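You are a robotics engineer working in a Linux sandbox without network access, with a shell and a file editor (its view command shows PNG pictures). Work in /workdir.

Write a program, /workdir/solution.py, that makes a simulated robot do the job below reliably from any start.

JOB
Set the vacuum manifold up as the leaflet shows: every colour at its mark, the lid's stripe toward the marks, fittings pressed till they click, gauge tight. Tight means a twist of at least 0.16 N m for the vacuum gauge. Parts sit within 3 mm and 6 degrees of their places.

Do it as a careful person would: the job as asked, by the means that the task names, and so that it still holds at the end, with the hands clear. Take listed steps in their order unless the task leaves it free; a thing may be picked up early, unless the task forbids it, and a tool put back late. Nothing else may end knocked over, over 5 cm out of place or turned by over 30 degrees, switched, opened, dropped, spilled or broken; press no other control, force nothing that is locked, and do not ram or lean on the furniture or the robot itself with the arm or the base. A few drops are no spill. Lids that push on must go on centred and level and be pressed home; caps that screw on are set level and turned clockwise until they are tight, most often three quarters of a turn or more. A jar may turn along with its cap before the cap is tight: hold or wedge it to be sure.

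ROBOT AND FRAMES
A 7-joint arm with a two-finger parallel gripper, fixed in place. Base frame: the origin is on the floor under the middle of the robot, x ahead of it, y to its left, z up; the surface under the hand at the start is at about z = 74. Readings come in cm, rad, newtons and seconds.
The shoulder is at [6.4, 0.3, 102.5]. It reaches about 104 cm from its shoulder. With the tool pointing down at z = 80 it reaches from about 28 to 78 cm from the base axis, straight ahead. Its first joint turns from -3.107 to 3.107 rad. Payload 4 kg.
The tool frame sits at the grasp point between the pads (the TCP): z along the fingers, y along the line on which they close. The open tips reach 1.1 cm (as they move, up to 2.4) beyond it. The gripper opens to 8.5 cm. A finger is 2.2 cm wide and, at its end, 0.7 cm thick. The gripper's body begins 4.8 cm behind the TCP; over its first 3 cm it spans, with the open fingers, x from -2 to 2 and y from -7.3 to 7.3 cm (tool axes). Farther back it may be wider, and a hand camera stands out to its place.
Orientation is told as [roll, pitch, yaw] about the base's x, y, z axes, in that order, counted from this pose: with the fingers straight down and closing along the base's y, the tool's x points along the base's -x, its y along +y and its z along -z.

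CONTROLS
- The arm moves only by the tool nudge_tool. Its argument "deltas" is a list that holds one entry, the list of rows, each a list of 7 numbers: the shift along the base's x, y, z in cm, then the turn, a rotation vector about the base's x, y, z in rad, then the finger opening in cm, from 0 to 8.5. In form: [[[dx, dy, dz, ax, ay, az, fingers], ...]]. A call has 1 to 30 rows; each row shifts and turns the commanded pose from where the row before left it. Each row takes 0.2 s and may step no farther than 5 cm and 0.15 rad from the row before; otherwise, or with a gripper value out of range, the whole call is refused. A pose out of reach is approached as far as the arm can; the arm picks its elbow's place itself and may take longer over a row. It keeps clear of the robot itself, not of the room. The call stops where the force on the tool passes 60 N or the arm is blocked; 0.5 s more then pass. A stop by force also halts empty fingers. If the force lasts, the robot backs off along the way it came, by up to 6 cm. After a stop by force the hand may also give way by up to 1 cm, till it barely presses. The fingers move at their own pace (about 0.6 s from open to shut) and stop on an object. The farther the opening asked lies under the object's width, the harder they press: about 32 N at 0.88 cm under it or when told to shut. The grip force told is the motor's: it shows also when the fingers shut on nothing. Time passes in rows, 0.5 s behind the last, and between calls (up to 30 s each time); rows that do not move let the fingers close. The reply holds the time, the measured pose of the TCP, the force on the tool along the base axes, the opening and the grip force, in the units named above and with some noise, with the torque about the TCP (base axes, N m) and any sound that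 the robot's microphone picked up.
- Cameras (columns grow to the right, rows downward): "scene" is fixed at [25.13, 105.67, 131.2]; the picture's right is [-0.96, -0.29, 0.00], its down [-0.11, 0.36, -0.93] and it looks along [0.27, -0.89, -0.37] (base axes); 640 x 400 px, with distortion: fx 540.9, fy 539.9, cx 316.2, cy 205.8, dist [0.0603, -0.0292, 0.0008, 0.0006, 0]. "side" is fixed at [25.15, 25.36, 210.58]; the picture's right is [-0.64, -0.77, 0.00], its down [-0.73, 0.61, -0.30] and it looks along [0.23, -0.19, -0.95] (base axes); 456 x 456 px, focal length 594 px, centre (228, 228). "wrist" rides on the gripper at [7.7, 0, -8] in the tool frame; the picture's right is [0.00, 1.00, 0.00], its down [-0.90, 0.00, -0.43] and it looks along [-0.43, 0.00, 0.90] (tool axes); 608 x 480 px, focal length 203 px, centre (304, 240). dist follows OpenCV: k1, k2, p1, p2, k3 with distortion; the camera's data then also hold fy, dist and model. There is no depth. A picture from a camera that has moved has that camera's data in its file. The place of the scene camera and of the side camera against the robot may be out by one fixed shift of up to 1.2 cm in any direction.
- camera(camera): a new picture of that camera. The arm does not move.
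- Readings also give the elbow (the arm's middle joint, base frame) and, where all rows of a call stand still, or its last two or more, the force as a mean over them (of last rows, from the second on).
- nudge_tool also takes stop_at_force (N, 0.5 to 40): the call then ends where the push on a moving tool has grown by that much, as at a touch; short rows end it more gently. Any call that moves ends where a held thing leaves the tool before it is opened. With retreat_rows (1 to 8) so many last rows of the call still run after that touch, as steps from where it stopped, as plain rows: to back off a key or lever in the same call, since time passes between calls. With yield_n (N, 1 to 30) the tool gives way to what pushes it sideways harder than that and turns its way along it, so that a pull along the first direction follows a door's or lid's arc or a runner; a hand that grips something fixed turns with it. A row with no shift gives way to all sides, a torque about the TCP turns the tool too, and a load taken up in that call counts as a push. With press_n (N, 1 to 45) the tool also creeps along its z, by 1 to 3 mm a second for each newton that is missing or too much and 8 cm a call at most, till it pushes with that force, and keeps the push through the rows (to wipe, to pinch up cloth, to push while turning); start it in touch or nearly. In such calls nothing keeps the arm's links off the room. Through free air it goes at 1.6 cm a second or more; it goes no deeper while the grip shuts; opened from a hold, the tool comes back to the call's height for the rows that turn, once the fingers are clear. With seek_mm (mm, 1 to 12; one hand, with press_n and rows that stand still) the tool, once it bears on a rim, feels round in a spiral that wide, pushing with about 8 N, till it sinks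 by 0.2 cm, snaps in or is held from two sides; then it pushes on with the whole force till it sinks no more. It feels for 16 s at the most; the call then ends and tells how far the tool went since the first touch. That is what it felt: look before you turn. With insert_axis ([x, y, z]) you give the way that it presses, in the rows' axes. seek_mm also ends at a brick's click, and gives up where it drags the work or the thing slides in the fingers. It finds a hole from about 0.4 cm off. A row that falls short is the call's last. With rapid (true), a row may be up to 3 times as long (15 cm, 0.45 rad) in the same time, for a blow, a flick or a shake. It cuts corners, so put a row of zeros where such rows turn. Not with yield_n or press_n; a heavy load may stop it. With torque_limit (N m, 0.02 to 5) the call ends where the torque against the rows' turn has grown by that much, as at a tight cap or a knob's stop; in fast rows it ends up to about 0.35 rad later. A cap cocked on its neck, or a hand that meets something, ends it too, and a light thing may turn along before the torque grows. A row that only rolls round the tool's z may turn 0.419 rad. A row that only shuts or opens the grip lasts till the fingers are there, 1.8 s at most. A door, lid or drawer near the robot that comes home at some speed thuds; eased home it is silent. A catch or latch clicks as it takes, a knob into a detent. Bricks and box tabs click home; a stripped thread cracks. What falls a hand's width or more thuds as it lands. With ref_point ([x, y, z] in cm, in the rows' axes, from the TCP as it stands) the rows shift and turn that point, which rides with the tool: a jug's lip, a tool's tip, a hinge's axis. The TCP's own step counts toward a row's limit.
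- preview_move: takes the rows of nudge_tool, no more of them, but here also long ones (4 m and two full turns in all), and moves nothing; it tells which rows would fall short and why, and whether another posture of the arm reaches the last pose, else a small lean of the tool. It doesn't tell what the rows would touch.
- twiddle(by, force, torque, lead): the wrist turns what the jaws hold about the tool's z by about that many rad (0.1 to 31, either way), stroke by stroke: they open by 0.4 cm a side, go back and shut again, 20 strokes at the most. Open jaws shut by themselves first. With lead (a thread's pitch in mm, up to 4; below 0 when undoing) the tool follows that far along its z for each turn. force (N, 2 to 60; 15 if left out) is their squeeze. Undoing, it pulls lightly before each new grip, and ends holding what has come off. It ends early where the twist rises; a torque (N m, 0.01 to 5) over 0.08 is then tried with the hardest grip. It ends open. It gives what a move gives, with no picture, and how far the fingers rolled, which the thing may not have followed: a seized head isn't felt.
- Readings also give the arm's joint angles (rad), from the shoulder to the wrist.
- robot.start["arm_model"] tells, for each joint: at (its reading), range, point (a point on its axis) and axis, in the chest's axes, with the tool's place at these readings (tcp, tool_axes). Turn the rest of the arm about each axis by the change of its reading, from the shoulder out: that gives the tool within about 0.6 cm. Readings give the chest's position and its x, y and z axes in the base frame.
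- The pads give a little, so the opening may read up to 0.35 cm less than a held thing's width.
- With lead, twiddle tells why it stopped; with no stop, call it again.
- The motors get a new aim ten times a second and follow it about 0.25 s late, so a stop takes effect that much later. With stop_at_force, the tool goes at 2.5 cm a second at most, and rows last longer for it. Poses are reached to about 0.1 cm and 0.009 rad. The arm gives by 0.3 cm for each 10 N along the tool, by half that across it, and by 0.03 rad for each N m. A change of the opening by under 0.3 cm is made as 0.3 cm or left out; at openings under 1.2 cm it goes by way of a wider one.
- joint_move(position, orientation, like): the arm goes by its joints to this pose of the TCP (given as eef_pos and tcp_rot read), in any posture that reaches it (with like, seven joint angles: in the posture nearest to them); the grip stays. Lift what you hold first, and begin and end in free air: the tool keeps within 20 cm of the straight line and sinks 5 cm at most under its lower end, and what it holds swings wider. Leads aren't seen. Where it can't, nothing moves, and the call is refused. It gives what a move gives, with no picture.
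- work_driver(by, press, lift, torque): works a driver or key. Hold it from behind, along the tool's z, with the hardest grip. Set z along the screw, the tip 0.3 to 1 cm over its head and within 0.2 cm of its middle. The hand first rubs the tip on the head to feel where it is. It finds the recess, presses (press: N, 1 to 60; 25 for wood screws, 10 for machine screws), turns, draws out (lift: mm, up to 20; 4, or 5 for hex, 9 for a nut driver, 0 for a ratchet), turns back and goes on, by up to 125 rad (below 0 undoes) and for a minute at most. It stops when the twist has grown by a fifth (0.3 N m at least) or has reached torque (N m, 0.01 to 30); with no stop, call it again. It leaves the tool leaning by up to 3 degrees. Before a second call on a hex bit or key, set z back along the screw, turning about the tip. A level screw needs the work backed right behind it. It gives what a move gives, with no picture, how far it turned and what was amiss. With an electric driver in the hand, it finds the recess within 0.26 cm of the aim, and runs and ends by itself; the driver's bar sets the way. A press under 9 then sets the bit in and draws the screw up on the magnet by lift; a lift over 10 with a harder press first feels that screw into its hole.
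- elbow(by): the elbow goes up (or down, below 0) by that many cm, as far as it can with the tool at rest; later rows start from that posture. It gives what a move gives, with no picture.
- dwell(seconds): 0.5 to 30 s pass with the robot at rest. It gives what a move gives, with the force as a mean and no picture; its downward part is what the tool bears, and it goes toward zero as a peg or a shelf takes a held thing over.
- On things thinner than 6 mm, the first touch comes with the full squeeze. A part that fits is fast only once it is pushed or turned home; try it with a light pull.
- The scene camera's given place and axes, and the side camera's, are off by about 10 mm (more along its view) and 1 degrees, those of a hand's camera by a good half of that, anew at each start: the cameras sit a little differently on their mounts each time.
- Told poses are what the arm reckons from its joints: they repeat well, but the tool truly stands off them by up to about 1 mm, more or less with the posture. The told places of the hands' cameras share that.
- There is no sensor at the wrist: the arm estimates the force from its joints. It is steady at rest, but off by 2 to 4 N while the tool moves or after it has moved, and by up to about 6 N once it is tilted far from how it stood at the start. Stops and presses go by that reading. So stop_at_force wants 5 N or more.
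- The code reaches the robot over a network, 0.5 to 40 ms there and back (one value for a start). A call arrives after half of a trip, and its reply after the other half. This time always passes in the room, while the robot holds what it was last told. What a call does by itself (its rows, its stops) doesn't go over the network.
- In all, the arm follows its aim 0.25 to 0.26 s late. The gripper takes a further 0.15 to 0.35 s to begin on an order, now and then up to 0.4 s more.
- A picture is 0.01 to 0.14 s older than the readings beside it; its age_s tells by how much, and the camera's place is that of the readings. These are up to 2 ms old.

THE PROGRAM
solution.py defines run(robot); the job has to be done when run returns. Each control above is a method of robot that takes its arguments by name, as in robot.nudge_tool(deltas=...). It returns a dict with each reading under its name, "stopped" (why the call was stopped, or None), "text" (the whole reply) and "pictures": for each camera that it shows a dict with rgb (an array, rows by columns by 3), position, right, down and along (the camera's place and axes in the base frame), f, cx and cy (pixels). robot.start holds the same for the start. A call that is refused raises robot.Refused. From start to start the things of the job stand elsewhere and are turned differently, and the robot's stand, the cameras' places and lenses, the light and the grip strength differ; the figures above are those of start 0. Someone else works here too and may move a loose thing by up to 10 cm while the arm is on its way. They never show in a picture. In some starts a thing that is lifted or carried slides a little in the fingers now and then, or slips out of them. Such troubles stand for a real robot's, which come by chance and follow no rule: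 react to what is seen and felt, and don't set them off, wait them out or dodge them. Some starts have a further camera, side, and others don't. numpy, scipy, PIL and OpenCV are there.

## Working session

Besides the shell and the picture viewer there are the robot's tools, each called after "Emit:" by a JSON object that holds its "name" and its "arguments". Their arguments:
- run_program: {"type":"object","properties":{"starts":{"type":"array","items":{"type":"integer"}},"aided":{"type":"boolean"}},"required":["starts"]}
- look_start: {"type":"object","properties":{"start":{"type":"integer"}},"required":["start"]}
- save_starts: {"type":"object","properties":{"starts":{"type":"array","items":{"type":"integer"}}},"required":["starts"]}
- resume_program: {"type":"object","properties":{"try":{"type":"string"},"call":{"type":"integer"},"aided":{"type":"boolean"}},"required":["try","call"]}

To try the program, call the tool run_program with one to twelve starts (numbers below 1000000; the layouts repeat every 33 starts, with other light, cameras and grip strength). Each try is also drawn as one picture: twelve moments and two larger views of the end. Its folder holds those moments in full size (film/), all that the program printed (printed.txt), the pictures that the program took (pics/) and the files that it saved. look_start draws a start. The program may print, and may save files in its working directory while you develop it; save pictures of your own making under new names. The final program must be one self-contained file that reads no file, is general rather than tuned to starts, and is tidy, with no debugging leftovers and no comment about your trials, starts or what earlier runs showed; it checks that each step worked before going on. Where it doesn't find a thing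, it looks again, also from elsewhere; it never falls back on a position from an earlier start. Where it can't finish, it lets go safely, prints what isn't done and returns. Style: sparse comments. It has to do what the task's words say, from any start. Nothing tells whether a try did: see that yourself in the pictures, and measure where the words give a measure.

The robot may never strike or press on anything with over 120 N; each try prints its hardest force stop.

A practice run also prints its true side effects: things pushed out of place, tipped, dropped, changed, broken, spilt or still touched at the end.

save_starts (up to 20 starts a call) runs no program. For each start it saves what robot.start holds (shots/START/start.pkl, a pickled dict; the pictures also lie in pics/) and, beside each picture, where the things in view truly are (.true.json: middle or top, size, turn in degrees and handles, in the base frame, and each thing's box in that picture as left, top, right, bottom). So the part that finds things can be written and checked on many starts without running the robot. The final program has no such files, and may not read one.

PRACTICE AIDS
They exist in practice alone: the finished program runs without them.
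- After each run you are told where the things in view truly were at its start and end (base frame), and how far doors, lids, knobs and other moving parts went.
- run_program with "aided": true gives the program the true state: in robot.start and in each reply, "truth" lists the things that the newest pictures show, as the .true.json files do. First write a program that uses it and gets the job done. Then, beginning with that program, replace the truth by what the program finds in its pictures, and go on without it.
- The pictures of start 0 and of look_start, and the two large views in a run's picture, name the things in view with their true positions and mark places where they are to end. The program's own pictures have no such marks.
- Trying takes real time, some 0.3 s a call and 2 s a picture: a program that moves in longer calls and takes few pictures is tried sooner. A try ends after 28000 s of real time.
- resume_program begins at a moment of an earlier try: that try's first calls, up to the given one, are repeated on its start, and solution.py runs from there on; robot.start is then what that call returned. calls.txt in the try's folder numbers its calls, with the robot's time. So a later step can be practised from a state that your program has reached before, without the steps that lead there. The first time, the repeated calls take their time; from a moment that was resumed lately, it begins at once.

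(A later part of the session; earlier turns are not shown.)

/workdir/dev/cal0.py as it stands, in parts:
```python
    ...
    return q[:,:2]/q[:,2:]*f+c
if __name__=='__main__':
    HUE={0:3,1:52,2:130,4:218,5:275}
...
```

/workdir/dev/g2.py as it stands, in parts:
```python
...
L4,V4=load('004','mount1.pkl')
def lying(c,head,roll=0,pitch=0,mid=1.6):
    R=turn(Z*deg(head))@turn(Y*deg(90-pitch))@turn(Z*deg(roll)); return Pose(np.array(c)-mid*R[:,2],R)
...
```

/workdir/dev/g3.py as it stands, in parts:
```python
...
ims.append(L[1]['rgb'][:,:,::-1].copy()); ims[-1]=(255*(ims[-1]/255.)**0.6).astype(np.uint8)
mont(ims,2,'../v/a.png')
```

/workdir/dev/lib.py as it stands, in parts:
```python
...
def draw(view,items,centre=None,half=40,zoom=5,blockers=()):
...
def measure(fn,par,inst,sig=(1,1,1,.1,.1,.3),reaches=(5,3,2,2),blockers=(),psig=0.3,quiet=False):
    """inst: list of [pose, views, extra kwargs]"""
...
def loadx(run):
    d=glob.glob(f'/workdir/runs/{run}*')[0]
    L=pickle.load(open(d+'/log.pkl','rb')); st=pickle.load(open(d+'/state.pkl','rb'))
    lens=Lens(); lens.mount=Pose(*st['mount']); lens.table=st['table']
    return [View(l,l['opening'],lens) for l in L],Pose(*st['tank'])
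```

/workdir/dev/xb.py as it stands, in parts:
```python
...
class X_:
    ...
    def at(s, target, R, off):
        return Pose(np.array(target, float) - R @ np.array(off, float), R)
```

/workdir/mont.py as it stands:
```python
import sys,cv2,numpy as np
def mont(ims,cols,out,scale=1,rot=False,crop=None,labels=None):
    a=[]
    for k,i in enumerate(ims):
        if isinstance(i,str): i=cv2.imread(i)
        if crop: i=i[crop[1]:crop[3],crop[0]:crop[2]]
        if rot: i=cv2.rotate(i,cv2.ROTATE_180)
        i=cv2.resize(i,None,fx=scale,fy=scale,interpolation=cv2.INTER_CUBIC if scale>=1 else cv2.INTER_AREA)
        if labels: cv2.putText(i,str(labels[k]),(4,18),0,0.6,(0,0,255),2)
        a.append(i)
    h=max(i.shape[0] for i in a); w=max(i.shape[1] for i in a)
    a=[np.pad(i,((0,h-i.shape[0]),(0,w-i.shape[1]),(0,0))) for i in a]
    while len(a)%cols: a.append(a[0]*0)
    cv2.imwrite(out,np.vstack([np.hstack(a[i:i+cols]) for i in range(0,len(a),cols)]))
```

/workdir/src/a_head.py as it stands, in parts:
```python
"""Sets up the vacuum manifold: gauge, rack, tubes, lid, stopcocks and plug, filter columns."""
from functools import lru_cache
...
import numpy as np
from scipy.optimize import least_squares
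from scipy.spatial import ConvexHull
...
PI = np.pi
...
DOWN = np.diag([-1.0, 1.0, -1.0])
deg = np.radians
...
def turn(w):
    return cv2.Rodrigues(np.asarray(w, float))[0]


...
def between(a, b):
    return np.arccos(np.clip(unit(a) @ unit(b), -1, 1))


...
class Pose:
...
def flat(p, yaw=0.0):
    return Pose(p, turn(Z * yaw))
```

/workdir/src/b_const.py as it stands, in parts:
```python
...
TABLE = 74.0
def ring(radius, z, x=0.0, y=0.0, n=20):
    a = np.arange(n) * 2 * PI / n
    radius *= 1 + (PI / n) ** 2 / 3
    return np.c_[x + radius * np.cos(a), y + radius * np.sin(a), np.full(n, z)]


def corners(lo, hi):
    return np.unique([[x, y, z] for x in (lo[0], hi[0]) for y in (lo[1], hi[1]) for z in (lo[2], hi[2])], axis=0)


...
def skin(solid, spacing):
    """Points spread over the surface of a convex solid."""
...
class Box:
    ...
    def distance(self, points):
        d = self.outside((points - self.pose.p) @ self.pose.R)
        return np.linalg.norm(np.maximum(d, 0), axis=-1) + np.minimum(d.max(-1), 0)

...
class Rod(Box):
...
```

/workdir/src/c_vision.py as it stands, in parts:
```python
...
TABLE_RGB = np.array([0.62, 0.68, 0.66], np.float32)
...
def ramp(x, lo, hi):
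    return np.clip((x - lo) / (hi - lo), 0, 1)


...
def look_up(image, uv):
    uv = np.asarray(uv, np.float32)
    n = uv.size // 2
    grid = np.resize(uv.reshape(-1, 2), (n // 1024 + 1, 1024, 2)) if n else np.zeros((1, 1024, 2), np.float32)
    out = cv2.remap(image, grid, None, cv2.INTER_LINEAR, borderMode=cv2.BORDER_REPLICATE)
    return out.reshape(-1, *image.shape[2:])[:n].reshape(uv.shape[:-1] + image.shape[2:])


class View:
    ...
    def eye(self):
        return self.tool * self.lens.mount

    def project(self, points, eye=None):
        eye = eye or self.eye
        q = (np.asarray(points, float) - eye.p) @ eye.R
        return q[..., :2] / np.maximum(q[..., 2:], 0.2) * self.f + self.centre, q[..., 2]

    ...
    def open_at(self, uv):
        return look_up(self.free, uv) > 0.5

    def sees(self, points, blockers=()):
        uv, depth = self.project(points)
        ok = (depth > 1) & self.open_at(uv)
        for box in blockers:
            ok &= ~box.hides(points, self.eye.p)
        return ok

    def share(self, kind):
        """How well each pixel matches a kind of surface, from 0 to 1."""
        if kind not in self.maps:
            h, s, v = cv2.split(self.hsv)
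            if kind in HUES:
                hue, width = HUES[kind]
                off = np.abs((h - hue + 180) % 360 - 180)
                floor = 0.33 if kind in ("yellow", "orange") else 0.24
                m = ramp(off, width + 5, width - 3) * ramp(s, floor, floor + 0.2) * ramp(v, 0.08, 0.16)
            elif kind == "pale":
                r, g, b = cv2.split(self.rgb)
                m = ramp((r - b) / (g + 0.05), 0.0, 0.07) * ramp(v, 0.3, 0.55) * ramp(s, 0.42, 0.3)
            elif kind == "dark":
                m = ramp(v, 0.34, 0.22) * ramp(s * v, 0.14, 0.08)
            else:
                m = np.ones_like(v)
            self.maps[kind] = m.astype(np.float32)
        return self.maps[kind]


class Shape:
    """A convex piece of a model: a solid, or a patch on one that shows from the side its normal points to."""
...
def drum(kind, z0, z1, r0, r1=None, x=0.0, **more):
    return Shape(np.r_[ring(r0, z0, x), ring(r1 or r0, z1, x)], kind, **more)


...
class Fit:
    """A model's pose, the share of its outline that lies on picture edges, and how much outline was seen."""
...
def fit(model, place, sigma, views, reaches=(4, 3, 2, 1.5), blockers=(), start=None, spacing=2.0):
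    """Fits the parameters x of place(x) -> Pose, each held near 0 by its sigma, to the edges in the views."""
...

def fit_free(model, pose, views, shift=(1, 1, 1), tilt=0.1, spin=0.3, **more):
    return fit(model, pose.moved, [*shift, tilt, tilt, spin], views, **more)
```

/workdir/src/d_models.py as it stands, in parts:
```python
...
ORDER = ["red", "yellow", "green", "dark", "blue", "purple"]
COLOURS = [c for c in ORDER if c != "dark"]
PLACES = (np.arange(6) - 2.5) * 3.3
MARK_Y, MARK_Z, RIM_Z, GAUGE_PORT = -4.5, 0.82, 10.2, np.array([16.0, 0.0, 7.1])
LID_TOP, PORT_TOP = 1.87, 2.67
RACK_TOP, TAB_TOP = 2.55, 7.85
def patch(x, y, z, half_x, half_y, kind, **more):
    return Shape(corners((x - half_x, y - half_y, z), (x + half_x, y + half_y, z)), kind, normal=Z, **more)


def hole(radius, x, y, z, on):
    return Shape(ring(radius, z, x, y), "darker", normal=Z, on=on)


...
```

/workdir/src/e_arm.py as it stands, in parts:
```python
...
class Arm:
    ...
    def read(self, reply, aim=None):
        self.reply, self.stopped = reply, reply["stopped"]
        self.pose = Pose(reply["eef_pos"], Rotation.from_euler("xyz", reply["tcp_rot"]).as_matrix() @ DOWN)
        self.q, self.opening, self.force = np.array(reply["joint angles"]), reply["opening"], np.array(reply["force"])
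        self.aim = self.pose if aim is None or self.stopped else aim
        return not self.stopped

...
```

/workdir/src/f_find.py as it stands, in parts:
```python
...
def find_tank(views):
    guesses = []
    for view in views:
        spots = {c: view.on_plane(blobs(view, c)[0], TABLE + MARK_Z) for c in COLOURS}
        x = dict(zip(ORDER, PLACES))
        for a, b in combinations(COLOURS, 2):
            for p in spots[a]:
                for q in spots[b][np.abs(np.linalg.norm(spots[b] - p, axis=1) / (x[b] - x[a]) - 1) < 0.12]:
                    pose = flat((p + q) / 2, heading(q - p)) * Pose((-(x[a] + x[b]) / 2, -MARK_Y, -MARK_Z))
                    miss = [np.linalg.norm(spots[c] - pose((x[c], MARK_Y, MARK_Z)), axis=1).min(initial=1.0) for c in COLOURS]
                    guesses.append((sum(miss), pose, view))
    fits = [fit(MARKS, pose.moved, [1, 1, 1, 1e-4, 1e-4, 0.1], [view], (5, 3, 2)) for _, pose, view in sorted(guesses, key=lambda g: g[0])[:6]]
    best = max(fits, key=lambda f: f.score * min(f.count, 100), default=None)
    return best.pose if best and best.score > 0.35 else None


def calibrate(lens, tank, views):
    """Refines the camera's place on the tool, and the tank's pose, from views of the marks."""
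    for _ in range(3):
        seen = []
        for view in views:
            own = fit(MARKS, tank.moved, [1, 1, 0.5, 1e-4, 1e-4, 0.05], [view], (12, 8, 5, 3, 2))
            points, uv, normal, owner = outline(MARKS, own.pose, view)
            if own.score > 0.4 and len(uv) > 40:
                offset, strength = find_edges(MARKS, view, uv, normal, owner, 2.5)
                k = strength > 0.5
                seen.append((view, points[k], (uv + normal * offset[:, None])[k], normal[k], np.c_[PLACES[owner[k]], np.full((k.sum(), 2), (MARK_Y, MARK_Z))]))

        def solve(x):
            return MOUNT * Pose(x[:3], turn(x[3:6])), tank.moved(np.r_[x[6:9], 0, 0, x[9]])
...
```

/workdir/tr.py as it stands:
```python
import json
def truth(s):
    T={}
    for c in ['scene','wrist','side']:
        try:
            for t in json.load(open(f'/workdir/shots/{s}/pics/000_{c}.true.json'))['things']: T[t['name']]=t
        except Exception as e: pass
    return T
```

View /workdir/v/a.png

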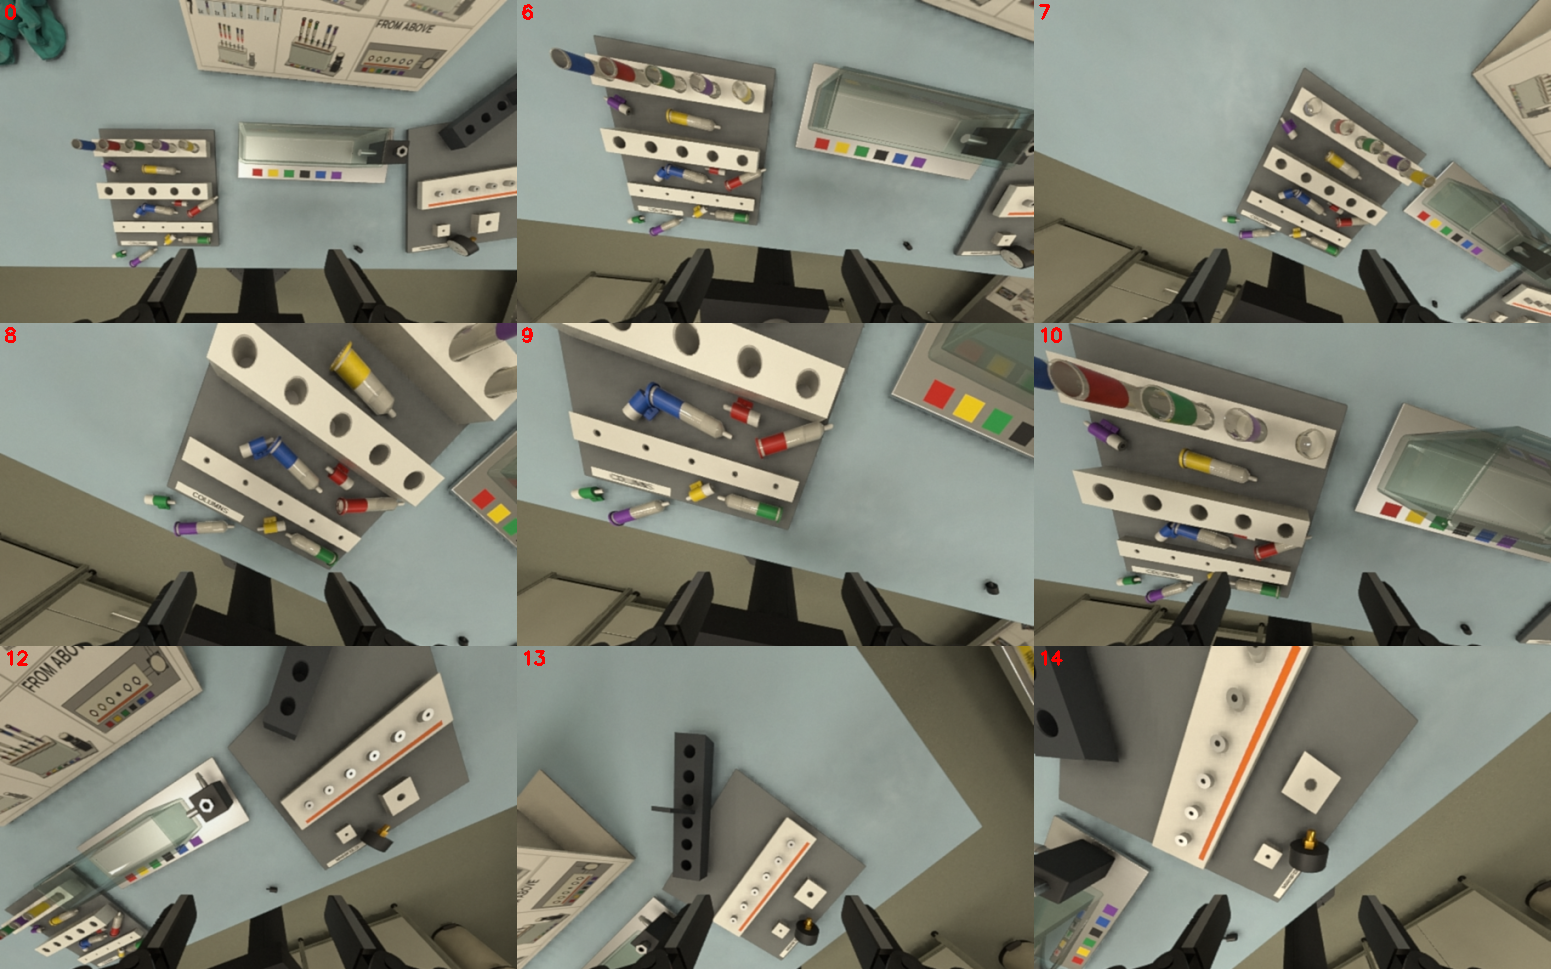

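```bash
cd /workdir/dev; cat > t.py <<'EOF'
from lib import *
ims=[]
for s in (31,15,28,12):
    V,T=loadx(f'010_start{s}')
    k=6; y,x=np.meshgrid(np.arange(55,-72,-1/k),np.arange(104,26,-1/k)); P=np.stack([x,y,np.full(x.shape,75.05)],-1)
    acc=[]
    for v in [v for v in V if v.eye.p[2]>102]:
        uv,d=v.project(P); c=cv2.remap(v.rgb,uv.astype(np.float32),None,1); ok=(cv2.remap(v.free,uv.astype(np.float32),None,1)>.5)&(d>1)
        w=ok/np.linalg.norm(P-v.eye.p,axis=-1)**30+1e-90; acc.append((c*w[...,None],w))
    im=(np.clip(sum(a for a,b in acc)/sum(b for a,b in acc)[...,None],0,1)*255).astype(np.uint8)[:,:,::-1].copy()
    for g in range(30,101,10): cv2.line(im,(0,(104-g)*k),(8,(104-g)*k),(0,0,255)); cv2.putText(im,str(g),(10,(104-g)*k+4),0,.4,(0,0,255))
    for g in range(-70,51,10): cv2.line(im,((55-g)*k,0),((55-g)*k,8),(0,0,255)); cv2.putText(im,str(g),((55-g)*k-8,20),0,.4,(0,0,255))
    ims.append(im)
mont(ims,2,'../v/a.png')
EOF
python3 t.py
```

```text
(no output)
```

View /workdir/v/a.png

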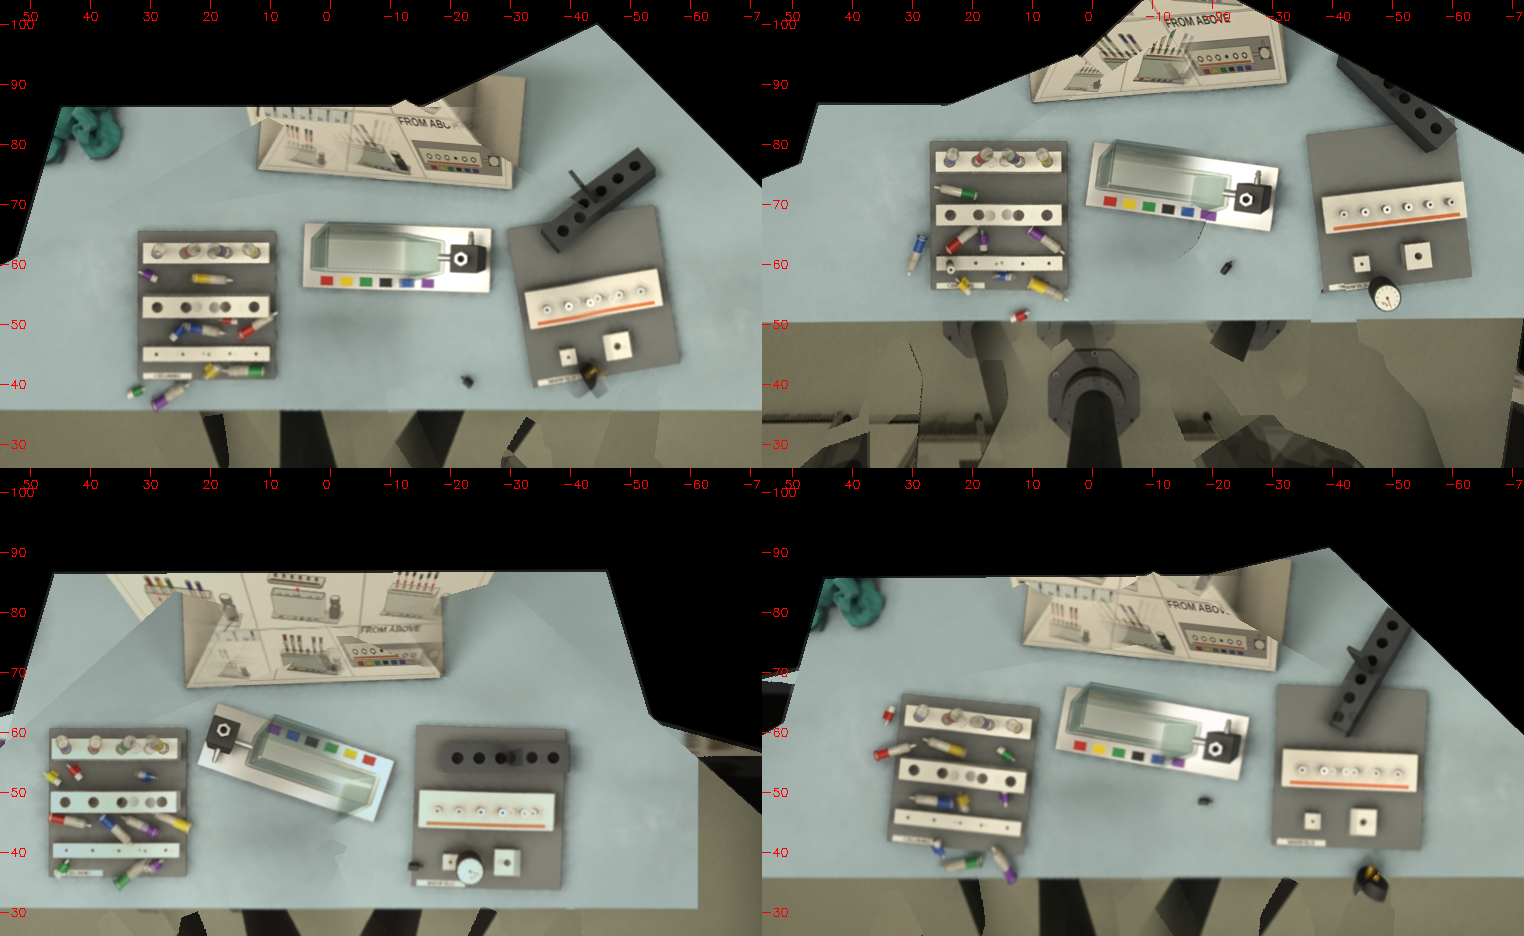

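```bash
cd /workdir/dev; cat > t.py <<'EOF'
from lib import *
def t1(x0=-4.6,x1=19.8,w=11.4,b1=7.95,b2=16.0,z0=2.25,z1=4.35,z2=3.8,w0=1.15,w1=1.52,w2=1.55,l=10.55,r2=.85):
    m=[Shape(corners((x0,-w,0),(x1,w,1.05)),'darker')]+[patch(x,0,z,h,l,'lighter',on=0) for x,z,h in ((0,z0,w0),(b1,z1,w1),(b2,z2,w2))]
    return m+[hole(.8,b1,(k-2)*4.2,z1,0) for k in range(5)]+[hole(.23,0,(k-2)*4.2,z0,0) for k in range(5)]
def t2(hx=13.4,hy=12.4,ax=-9.2,ay=6,bx=-9.2,by=-2.5,za=2.3,zb=2.5,wa=1.22,wb=2.02,h=1.05):
    return [Shape(corners((-hx,-hy,0),(hx,hy,h)),'darker'),patch(ax,ay,za,wa,wa,'lighter',on=0),patch(bx,by,zb,wb,wb,'lighter',on=0),hole(.27,ax,ay,za,0),hole(.5,bx,by,zb,0)]
import inspect
dflt=lambda f:{k:v.default for k,v in inspect.signature(f).parameters.items()}
V,T=loadx('010_start31'); V2,_=loadx('010_start12'); V3,_=loadx('010_start28')
sg=(1,1,.001,.001,.001,.1)
measure(t1,dflt(t1),[[flat((45.5,20.5,74)),V[6:12]],[flat((44.6,22.2,74),deg(-6)),V2[6:12]],[flat((40.5,35.5,74)),V3[6:12]]],sig=sg,reaches=(8,6,4,3,2,2))
measure(t2,dflt(t2),[[flat((54.6,-44,74),deg(10)),V[12:16]],[flat((54,-43,74),deg(-2)),V2[12:16]],[flat((47.4,-26.3,74),deg(-2)),V3[12:16]]],sig=sg,reaches=(10,8,6,4,3,2,2))
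def glass(ox=11.2,oy=2.9,ix=10.7,iy=2.4): return [patch(0,0,RIM_Z,ox,oy,'any'),patch(0,0,RIM_Z,ix,iy,'any',on=0)]
V7,T7=loadx('007')
measure(glass,dflt(glass),[[T7,V7[7:9]+V7[12:17]],[T,V[1:6]]],sig=(.1,.1,.001,.001,.001,.01),reaches=(3,2,2))
ims=[]
for s in (28,22):
  V,T=loadx(f'010_start{s}'); v=V[9]
  ims+=[np.clip(v.rgb*255,0,255).astype(np.uint8)[:330,:,::-1],cv2.merge([(v.share(k)*255).astype(np.uint8)[:330] for k in ('dark','pale','pale')])]
mont(ims,2,'../v/a.png')
EOF
python3 t.py
```

```text
{'x0': -4.927, 'x1': 20.012, 'w': 11.493, 'b1': 7.986, 'b2': 15.996, 'z0': 2.268, 'z1': 4.521, 'z2': 3.981, 'w0': 1.179, 'w1': 1.549, 'w2': 1.543, 'l': 10.564, 'r2': 0.85} mad 0.39
    [45.618 20.573 73.929] yaw -0.1 z [0.003 0.002 1.   ]
    [45.522 22.389 73.946] yaw -6.0 z [0.006 0.001 1.   ]
    [40.785 35.483 74.   ] yaw -0.1 z [0.007 0.003 1.   ]
{'hx': 13.539, 'hy': 12.545, 'ax': -8.507, 'ay': 6.022, 'bx': -8.2, 'by': -2.993, 'za': 2.23, 'zb': 2.459, 'wa': 1.265, 'wb': 2.058, 'h': 0.885} mad 0.24
    [ 54.683 -43.878  74.001] yaw 9.6 z [0.002 0.003 1.   ]
    [ 54.1   -42.829  73.997] yaw -2.3 z [-0.002  0.001  1.   ]
    [ 47.422 -26.353  74.002] yaw -1.8 z [0.001 0.002 1.   ]
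{'ox': 11.154, 'oy': 2.882, 'ix': 10.783, 'iy': 2.538} mad 0.37
    [68.812 -7.286 73.996] yaw -92.5 z [-0.     0.001  1.   ]
    [61.008 -7.92  73.978] yaw -92.0 z [0.048 0.001 0.999]
```

View /workdir/v/a.png

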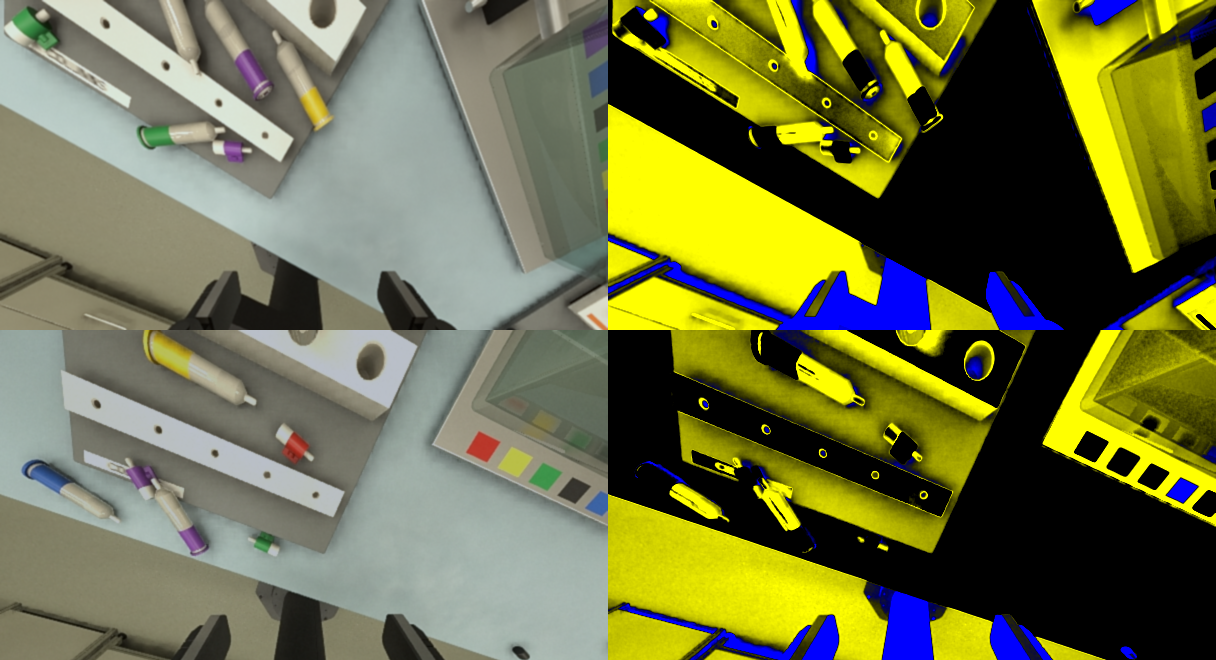

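```bash
cd /workdir; python3 - <<'EOF'
s=open('src/c_vision.py').read()
s=s.replace('''                r, g, b = cv2.split(self.rgb)
                m = ramp((r - b) / (g + 0.05), 0.0, 0.07) * ramp(v, 0.3, 0.55) * ramp(s, 0.42, 0.3)
''','''                warm = ramp((self.rgb[..., 0] - self.rgb[..., 2]) / (v + 0.05), -0.01, 0.05)
                m = np.maximum(warm * ramp(v, 0.46, 0.6), ramp(v, 0.73, 0.79)) * ramp(s, 0.42, 0.3)
            elif kind == "table":
                off = np.abs(self.rgb / (self.rgb[..., 1:2] + 0.01) - TABLE_RGB / TABLE_RGB[1]).max(2)
                m = ramp(off, 0.11, 0.06) * ramp(v, 0.3, 0.4) * ramp(v, 0.86, 0.8)
            elif kind == "grey":
                m = ramp(v, 0.24, 0.3) * ramp(v, 0.6, 0.53) * ramp(s, 0.18, 0.12) * (1 - self.share("table"))
''')
s=s.replace('''            if kind == "dark":
                match[rows] *= rise[rows] > 0
''','''            if kind == "dark":
                match[rows] *= rise[rows] > 0
            elif kind == "pale":
                match[rows] = 0.35 + 0.65 * match[rows]
''')
s=s.replace('''def fit_free(model, pose, views, shift=(1, 1, 1), tilt=0.1, spin=0.3, **more):
    return fit(model, pose.moved, [*shift, tilt, tilt, spin], views, **more)
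''','''def fit_flat(model, pose, views, shift=1.0, rise=0.01, spin=0.1, **more):
    return fit(model, pose.moved, [shift, shift, rise, 1e-4, 1e-4, spin], views, **more)


def fit_free(model, pose, views, pivot, shift=0.6, tilt=0.3, spin=0.3, **more):
    """Fits all six freedoms, in the model's own axes and about its point `pivot`."""
    before, after = pose * Pose(pivot), Pose(-np.asarray(pivot, float))
    return fit(model, lambda x: before * Pose(x[:3], turn(x[3:])) * after, [shift] * 3 + [tilt, tilt, spin], views, **more)
''')
s+='\n'
open('src/c_vision.py','w').write(s)
s=open('src/d_models.py').read()
i=s.index('MARKS = ')
s=s[:i]+'''def lying(pitches, rolls):
    return [turn(Y * deg(90 - pitch)) @ turn(Z * deg(roll)) for pitch in pitches for roll in rolls]


MARKS = [patch(x, MARK_Y, MARK_Z, 1.04, 0.74, c) for x, c in zip(PLACES, ORDER)]
NUT = [patch(16.0, 0, 5.9, 1.95, 1.95, "dark"), hole(0.44, *GAUGE_PORT, on=0)]
BAR_HOLES = (np.arange(5) - 2) * 4.2
BARS = [(0.0, 1.2, 2.27), (8.0, 1.55, 4.45), (16.0, 1.55, 3.95)]
HOLDERS = [(-8.5, 6.0, 1.27, 2.25, 0.27), (-8.2, -3.0, 2.06, 2.46, 0.5)]


class Thing:
    """Something on the table: its picture model, its solid body, and how it can rest."""

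    length, radius, pivot, keys, rests = 0.0, 0.0, (0, 0, 0), (), [np.eye(3)]
    spin, least = 1e-4, 0.33

    def __init__(self, name):
        self.name, self.pose, self.done = name, None, False

    def solids(self, pose):
        return [Rod(pose, 0, 0.8, 0.2), Rod(pose, 0.8, self.length, self.radius)]

    def hull(self):
        return np.concatenate([skin(shape.points, 1.0) for shape in self.model if shape.normal is None])

    @property
    def centre(self):
        return self.pose(self.pivot)

    @property
    def upright(self):
        return self.pose.R[2, 2] > 0.93


class Stopcock(Thing):
    length, radius, pivot, spin = 3.2, 0.61, (0, 0, 1.55), 0.3
    rests = [np.eye(3)] + lying((0, -30, 30), (75, -75))

    def __init__(self, colour):
        super().__init__(colour + " stopcock")
        self.colour, self.keys = colour, [(colour, self.pivot)]
        self.model = [drum("pale", 0, 0.8, 0.2), drum(colour, 0.8, 2.25, 0.61), drum("pale", 2.25, 3.2, 0.575),
                      Shape(corners((0.5, -0.1, 0.92), (1.17, 0.1, 2.25)), colour)]

    def solids(self, pose):
        return super().solids(pose) + [Box(pose, (0, -0.1, 0.9), (1.2, 0.1, 2.25))]


class Column(Thing):
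    length, radius, pivot = 7.0, 0.76, (0, 0, 4.5)
    rests = [np.eye(3)] + lying((0, -17, 17), (0,))

    def __init__(self, colour):
        super().__init__(colour + " column")
        self.colour, self.keys = colour, [(colour, (0, 0, 5.6))]
        self.model = [drum("pale", 0, 0.8, 0.2), drum("pale", 0.8, 1.28, 0.32, 0.73), drum("pale", 1.28, 4.32, 0.74),
                      drum(colour, 4.32, 6.47, 0.75), drum(colour, 6.8, 7.0, 0.92)]

    def solids(self, pose):
        return super().solids(pose) + [Rod(pose, 6.75, 7.0, 0.93)]


class Tube(Thing):
    length, radius, pivot, least = 7.6, 0.78, (0, 0, 5.5), 0.28
    rests = [np.eye(3)] + lying((0, -17, 17), (0,))

    def __init__(self, colour):
        super().__init__(colour + " tube")
        self.colour, self.keys = colour, [(colour, (0, 0, 6.2))]
        self.model = [drum("pale", 0.3, 5.08, 0.77, weight=0.5), drum(colour, 5.08, 7.37, 0.78), drum("any", 7.37, 7.6, 0.77, weight=0.5)]

    def solids(self, pose):
        return [Rod(pose, 0, self.length, self.radius)]


class Plug(Thing):
    length, radius, pivot, colour, least = 2.4, 0.6, (0, 0, 1.6), "dark", 0.42
    keys, rests = [("dark", pivot)], [np.eye(3), DOWN] + lying((0, -30, 30), (0,))
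    model = [drum("dark", 0, 0.8, 0.2), drum("dark", 0.8, 2.4, 0.6)]


class Gauge(Thing):
    length, radius, pivot = 3.9, 2.05, (0, 0, 2.85)
    keys, rests = [("dark", pivot), ("pale", (0, 0, 3.9))], [np.eye(3), DOWN] + lying((0, 42), (0,))
    model = [drum("dark", 1.8, 3.9, 2.02), Shape(ring(1.84, 3.9), "lighter", normal=Z, on=0), drum("any", 0, 1.8, 0.39, weight=0.7)]

    def solids(self, pose):
        return [Rod(pose, 0, 1.8, 0.45), Rod(pose, 1.8, self.length, self.radius)]


class Rack(Thing):
    pivot, spin, least = (0, 0, 1.5), 0.2, 0.25
    model = [Shape(corners((-10.52, -2.25, 0), (10.52, 2.25, RACK_TOP)), "dark"),
             Shape(corners((-0.205, -1.16, RACK_TOP), (0.205, 1.16, TAB_TOP)), "darker", on=0)] + [hole(0.81, x, 0, RACK_TOP, on=0) for x in PLACES]
    probes = [("dark", 3, 1, grid(-10, 10, -1.5, 1.5)), ("dark", 3, -1, border(-12.5, 12.5, -4.5, 4.5))]
    floor = 0.7

    def solids(self, pose):
        return [Box(pose, (-10.52, -2.25, 0), (10.52, 2.25, RACK_TOP)), Box(pose, (-0.21, -1.16, 0), (0.21, 1.16, TAB_TOP))]


class Lid(Thing):
    pivot, spin = (0, 0, LID_TOP), 0.1
    model = [patch(0, 0, LID_TOP, 11.1, 2.88, "pale"), patch(0, -2.195, LID_TOP, 9.88, 0.275, "orange", on=0)] + [hole(0.22, x, 0, PORT_TOP, on=0) for x in PLACES]
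    probes = [("orange", 2.9, 2, grid(-9.5, 9.5, -2.2, -2.2)), ("pale", 2.9, 1, grid(-10.5, 10.5, -1, 2)), ("pale", 2.9, -1, border(-12.5, 12.5, -4.5, 4.5))]
    floor = 1.05

    def hull(self):
        return skin(corners((-11.2, -2.9, 0), (11.2, 2.9, PORT_TOP)), 1.0)

    def solids(self, pose):
        return [Box(pose, (-11.2, -2.9, 0), (11.2, 2.9, LID_TOP))] + [Rod(pose * Pose((x, 0, 0)), 0, PORT_TOP, 0.6) for x in PLACES]


class PartsTray(Thing):
    model = [Shape(corners((-4.95, -11.5, 0), (20, 11.5, 1.0)), "darker")] + [patch(x, 0, z, w, 10.56, "lighter", on=0) for x, w, z in BARS]
    model += [hole(r, x, y, z, on=0) for (x, w, z), r in zip(BARS, (0.23, 0.8)) for y in BAR_HOLES]
    probes = [("pale", z, 0.7, grid(x - 1, x + 1, -10, 10)) for x, w, z in BARS]
    probes += [("grey", 1, 0.4, grid(x - 1, x + 1, -10, 10)) for x in (-3, 4, 12)] + [("table", 0.5, 1, border(-6.5, 21.5, -13, 13))]
    floor = 0.0

    def solids(self, pose):
        return [Box(pose, (-5, -11.5, 0), (20, 11.5, 1.05))] + [Box(pose, (x - w, -10.6, 0), (x + w, 10.6, z)) for x, w, z in BARS]


class LidTray(Thing):
    model = [Shape(corners((-13.52, -12.52, 0), (13.52, 12.52, 1.0)), "darker")]
    model += [s for x, y, w, z, r in HOLDERS for s in (patch(x, y, z, w, w, "lighter", on=0), hole(r, x, y, z, on=0))]
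    probes = [("grey", 1, 1, border(-12.5, 12.5, -11.5, 11.5)), ("table", 0.5, 1, border(-15, 15, -14, 14))]
    probes += [("pale", z, 0.2, grid(x - w + 0.3, x + w - 0.3, y - w + 0.3, y + w - 0.3)) for x, y, w, z, r in HOLDERS]
    floor = 0.0

    def solids(self, pose):
        return [Box(pose, (-13.55, -12.55, 0), (13.55, 12.55, 1.05))] + [Box(pose, (x - w, y - w, 0), (x + w, y + w, z)) for x, y, w, z, r in HOLDERS]


class Leaflet(Thing):
    model = None
    probes = [("pale", 0.5, 1, grid(0.5, 5, -20, 20)), ("table", 0, 1, grid(-3, -0.5, -22, 22))]
    floor = 0.0

    def solids(self, pose):
        return [Box(pose * Pose(R=turn(Y * deg(22))), (-0.5, -23, -1), (14, 23, 32))]


class Tank(Thing):
    model = MARKS

    def solids(self, pose):
        walls = [Box(pose, (-11.2, s * 2.5, 0), (11.2, s * 2.9, RIM_Z)) for s in (-1, 1)]
        walls += [Box(pose, (s * 10.8, -2.9, 0), (s * 11.2, 2.9, RIM_Z)) for s in (-1, 1)]
        return walls + [Box(pose, (-12.5, -5.9, 0), (18.6, 5.2, MARK_Z)), Box(pose, (11.2, -2, 0), (18, 5, 5.9)), Box(pose, (15.1, -0.9, 0), (16.9, 0.9, 7.1))]


'''
s=s.replace('''def lying(''','''def grid(x0, x1, y0, y1):
    return np.array([(x, y) for x in np.arange(x0, x1 + 0.01, 0.5) for y in np.arange(y0, y1 + 0.01, 0.5)])


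def border(x0, x1, y0, y1):
    return np.r_[grid(x0, x0, y0, y1), grid(x1, x1, y0, y1), grid(x0, x1, y0, y0), grid(x0, x1, y1, y1)]


def lying(''')
open('src/d_models.py','w').write(s)
s=open('src/f_find.py').read()
s=s.replace('fit(MARKS, pose.moved, [1, 1, 1, 1e-4, 1e-4, 0.1], [view], (5, 3, 2))','fit_flat(MARKS, pose, [view], reaches=(5, 3, 2))')
s=s.replace('fit(MARKS, tank.moved, [1, 1, 0.5, 1e-4, 1e-4, 0.05], [view], (12, 8, 5, 3, 2))','fit_flat(MARKS, tank, [view], rise=0.5, spin=0.05, reaches=(12, 8, 5, 3, 2))')
s+='''def consensus(views, kind, points, blur=0.0, least=1):
    """How well the views that see each point agree on a kind of surface there; nan where too few see it."""
    total, count = np.zeros(points.shape[:-1]), np.zeros(points.shape[:-1])
    for view in views:
        uv, depth = view.project(points)
        image = view.share(kind)
        if blur:
            image = cv2.GaussianBlur(image, (0, 0), blur * view.f / max(view.eye.p[2] - TABLE - 2, 8))
        seen = (depth > 1) & view.open_at(uv)
        total += look_up(image, uv) * seen
        count += seen
    return np.where(count >= least, total / np.maximum(count, 1), np.nan)


def lattice(*axes):
    return np.stack(np.meshgrid(*axes, indexing="ij"), -1)


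def sweep(thing, views, area):
    """The best few places for a large flat thing within an area (x0, x1, y0, y1)."""
    xs, ys = np.arange(area[0], area[1], 0.5), np.arange(area[2], area[3], 0.5)
    maps = [np.nan_to_num(consensus(views, kind, lattice(xs, ys, [TABLE + z])[:, :, 0]), nan=0.25).astype(np.float32) for kind, z, _, _ in thing.probes]
    best = []
    for yaw in np.arange(0, 2 * PI, deg(5)):
        score = 0
        for image, (_, _, weight, points) in zip(maps, thing.probes):
            cells = np.round(points @ turn(Z * yaw)[:2, :2].T * 2).astype(int)
            r = np.abs(cells).max()
            kernel = np.zeros((2 * r + 1, 2 * r + 1), np.float32)
            np.add.at(kernel, tuple((cells + r).T), weight / len(points))
            score = score + cv2.filter2D(image, -1, kernel, borderType=cv2.BORDER_CONSTANT)
        i, j = np.unravel_index(score.argmax(), score.shape)
        best.append((score[i, j], flat((xs[i], ys[j], TABLE + thing.floor), yaw)))
    return [pose for _, pose in sorted(best, key=lambda b: -b[0])[:4]]


def seeds(views, kind, area, taken, blur, count=5):
    """Points in space where the views agree on a patch of one kind of surface."""
    step = 0.6 if area[3] - area[2] > 45 else 0.35
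    points = lattice(np.arange(area[0], area[1], step), np.arange(area[2], area[3], step), TABLE + np.arange(0.6, 9.5, step))
    score = np.nan_to_num(consensus(views, kind, points, blur, least=2))
    peaks = np.nonzero((score == maximum_filter(score, int(1.6 / step) * 2 - 1)) & (score > 0.25))
    points, score = points[peaks], score[peaks]
    for solid in taken:
        keep = solid.distance(points) > 0.2
        points, score = points[keep], score[keep]
    out = []
    for point in points[np.argsort(-score)]:
        if len(out) < count and all(np.linalg.norm(point - other) > 1.3 for other in out):
            out.append(point)
    return out


def best_views(views, point, count=3):
    """The nearest views that see a point, as far as possible from different sides."""
    views = sorted((v for v in views if v.sees(point[None])[0]), key=lambda v: np.linalg.norm(v.eye.p - point))
    return views[:count]


def refine(thing, pose, views, blockers, reaches=(4, 3, 2, 1.5), **more):
    if isinstance(thing, (PartsTray, LidTray, Tank)):
        return fit_flat(thing.model, pose, views, reaches=reaches)
    return fit_free(thing.model, pose, views, thing.pivot, spin=thing.spin, reaches=reaches, blockers=blockers, **more)


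def merit(result):
    return result.score * min(1, result.count / 50) if result.pose.p[2] > TABLE - 1 else 0


def locate(thing, views, area, blockers=(), taken=()):
    """Searches an area for a thing. Gives the best fit, or None."""
    fits = []
    if not thing.keys:
        for pose in sweep(thing, views, area):
            if thing.model is None:
                return Fit(pose, 1, 100)
            fits.append(refine(thing, pose, best_views(views, pose.p, 4), blockers, (8, 6, 4, 3, 2)))
    marks = [(s.kind, p) for s in thing.model if s.kind not in ("any", "lighter") for p in (s.centre, (s.centre + s.points[-20:].mean(0)) / 2, (s.centre + s.points[:20].mean(0)) / 2)]
    rotations = np.array([turn(Z * yaw) @ R for R in thing.rests for yaw in np.arange(0, 2 * PI, PI / 12) if abs(R[2, 2]) < 0.99 or yaw < 0.1 or thing.spin > 0.1])
    for kind, key in thing.keys:
        for seed in seeds(views, kind, area, taken, 0.6 * thing.radius):
            near = best_views(views, seed)
            score = sum(np.nan_to_num(consensus(near, k, seed + rotations @ (p - key)), nan=0.3) for k, p in marks)
            score = score - 10 * (seed[2] - (rotations @ key)[:, 2] < TABLE - 0.8)
            chosen = []
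            for R in rotations[np.argsort(-score)]:
                if len(chosen) < 10 and all(between(R[:, 2], other[:, 2]) > 0.45 or thing.spin > 0.1 and R[:, 0] @ other[:, 0] < 0 for other in chosen):
                    chosen.append(R)
            rough = [refine(thing, Pose(seed - R @ key, R), near[:2], blockers, (4, 3), spacing=3) for R in chosen]
            fits += [refine(thing, f.pose, near, blockers, (3, 2, 1.5)) for f in sorted(rough, key=merit)[-2:]]
    best = max(fits, key=merit, default=None)
    return best if best and merit(best) > thing.least else None


'''
open('src/f_find.py','w').write(s)
s=open('src/a_head.py').read()
s=s.replace('from scipy.optimize','from scipy.ndimage import maximum_filter\nfrom scipy.optimize')
open('src/a_head.py','w').write(s)
EOF
cd dev; cat > tf.py <<'EOF'
from lib import *
from tr import truth
import time
def scene(s,close=False):
    V,T=loadx(f'010_start{s}'); tr=truth(s)
    W=[v for v in V[:1]+V[-10:] if close or v.eye.p[2]>102]
    area=(T.p[0]-30,T.p[0]+28,-66,56)
    tank=Tank('tank'); tank.pose=T; out=[tank]; t0=time.time(); line=[]
    things=[Leaflet('leaflet'),PartsTray('tray1'),LidTray('tray2'),Lid('manifold lid'),Rack('collection rack'),Gauge('gauge')]+[Tube(c) for c in COLOURS]+[Column(c) for c in COLOURS]+[Stopcock(c) for c in COLOURS]+[Plug('blanking plug')]
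    for th in things:
        bl=[b for o in out if isinstance(o,PartsTray) for b in o.solids(o.pose)[1:]]
        tk=[b for o in out for b in o.solids(o.pose)]+[Box(T,(-12.5,-6,0),(18.6,5.2,10))]
        f=locate(th,W,area,bl,tk); n=th.name.replace(' tube',' collection tube').replace(' column',' filter column')
        if f is None: line.append(th.name+' NONE'); continue
        th.pose=f.pose; out.append(th); e=''
        if n in tr:
            c=th.pose({Rack:(0,0,3.93),Lid:(0,0,1.33),Stopcock:(.29,0,1.6)}.get(type(th),(0,0,th.length/2))); d=np.linalg.norm(c-tr[n]['centre'])
            e=' e%.2f'%d+('!!' if d>.4 else '')
        line.append('%s %.2f%s'%(th.name.split()[0][:3]+th.name.split()[-1][:4],f.score,e))
    print(s,'%.0fs'%(time.time()-t0),' | '.join(line))
    return V,out
if __name__=='__main__':
    ims=[]
    for s in sys.argv[2:]:
        V,out=scene(int(s),sys.argv[1]=='c'); items=[(o.model,o.pose) for o in out if o.model]
        t1=[o for o in out if o.name=='tray1'][0]; t2=[o for o in out if o.name=='tray2'][0]
        ims+=[draw(V[-9],items,t1.pose([6,0,1]),(128,110),3),draw(V[-3],items,t2.pose([0,0,1]),(192,165),2)]
    mont(ims,2,'../v/a.png')
EOF
python3 tf.py f 31 28
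```

```text
31 12s lealeaf 1.00 | tratray 0.77 | tratray 0.63 | manlid 0.72 e0.14 | colrack 0.71 e0.08 | gauge NONE | redtube 0.52 e17.41!! | yeltube 0.58 e9.31!! | gretube 0.39 e20.02!! | blutube 0.46 e15.40!! | purtube 0.41 e25.60!! | red column NONE | yelcolu 0.36 e1.78!! | green column NONE | blue column NONE | purple column NONE | red stopcock NONE | yelstop 0.70 e0.17 | grestop 0.60 e0.09 | blue stopcock NONE | purstop 0.57 | blanking plug NONE
28 12s lealeaf 1.00 | tratray 0.68 | tratray 0.63 | manlid 0.64 e0.04 | collection rack NONE | gauge NONE | redtube 0.51 e12.40!! | yeltube 0.64 e11.59!! | gretube 0.51 e19.96!! | blutube 0.48 e15.75!! | purtube 0.46 e12.50!! | red column NONE | yellow column NONE | green column NONE | blue column NONE | purple column NONE | redstop 0.42 e7.71!! | yelstop 0.35 e0.11 | grestop 0.56 e0.32 | blustop 0.60 e0.13 | purstop 0.44 | blanking plug NONE
```

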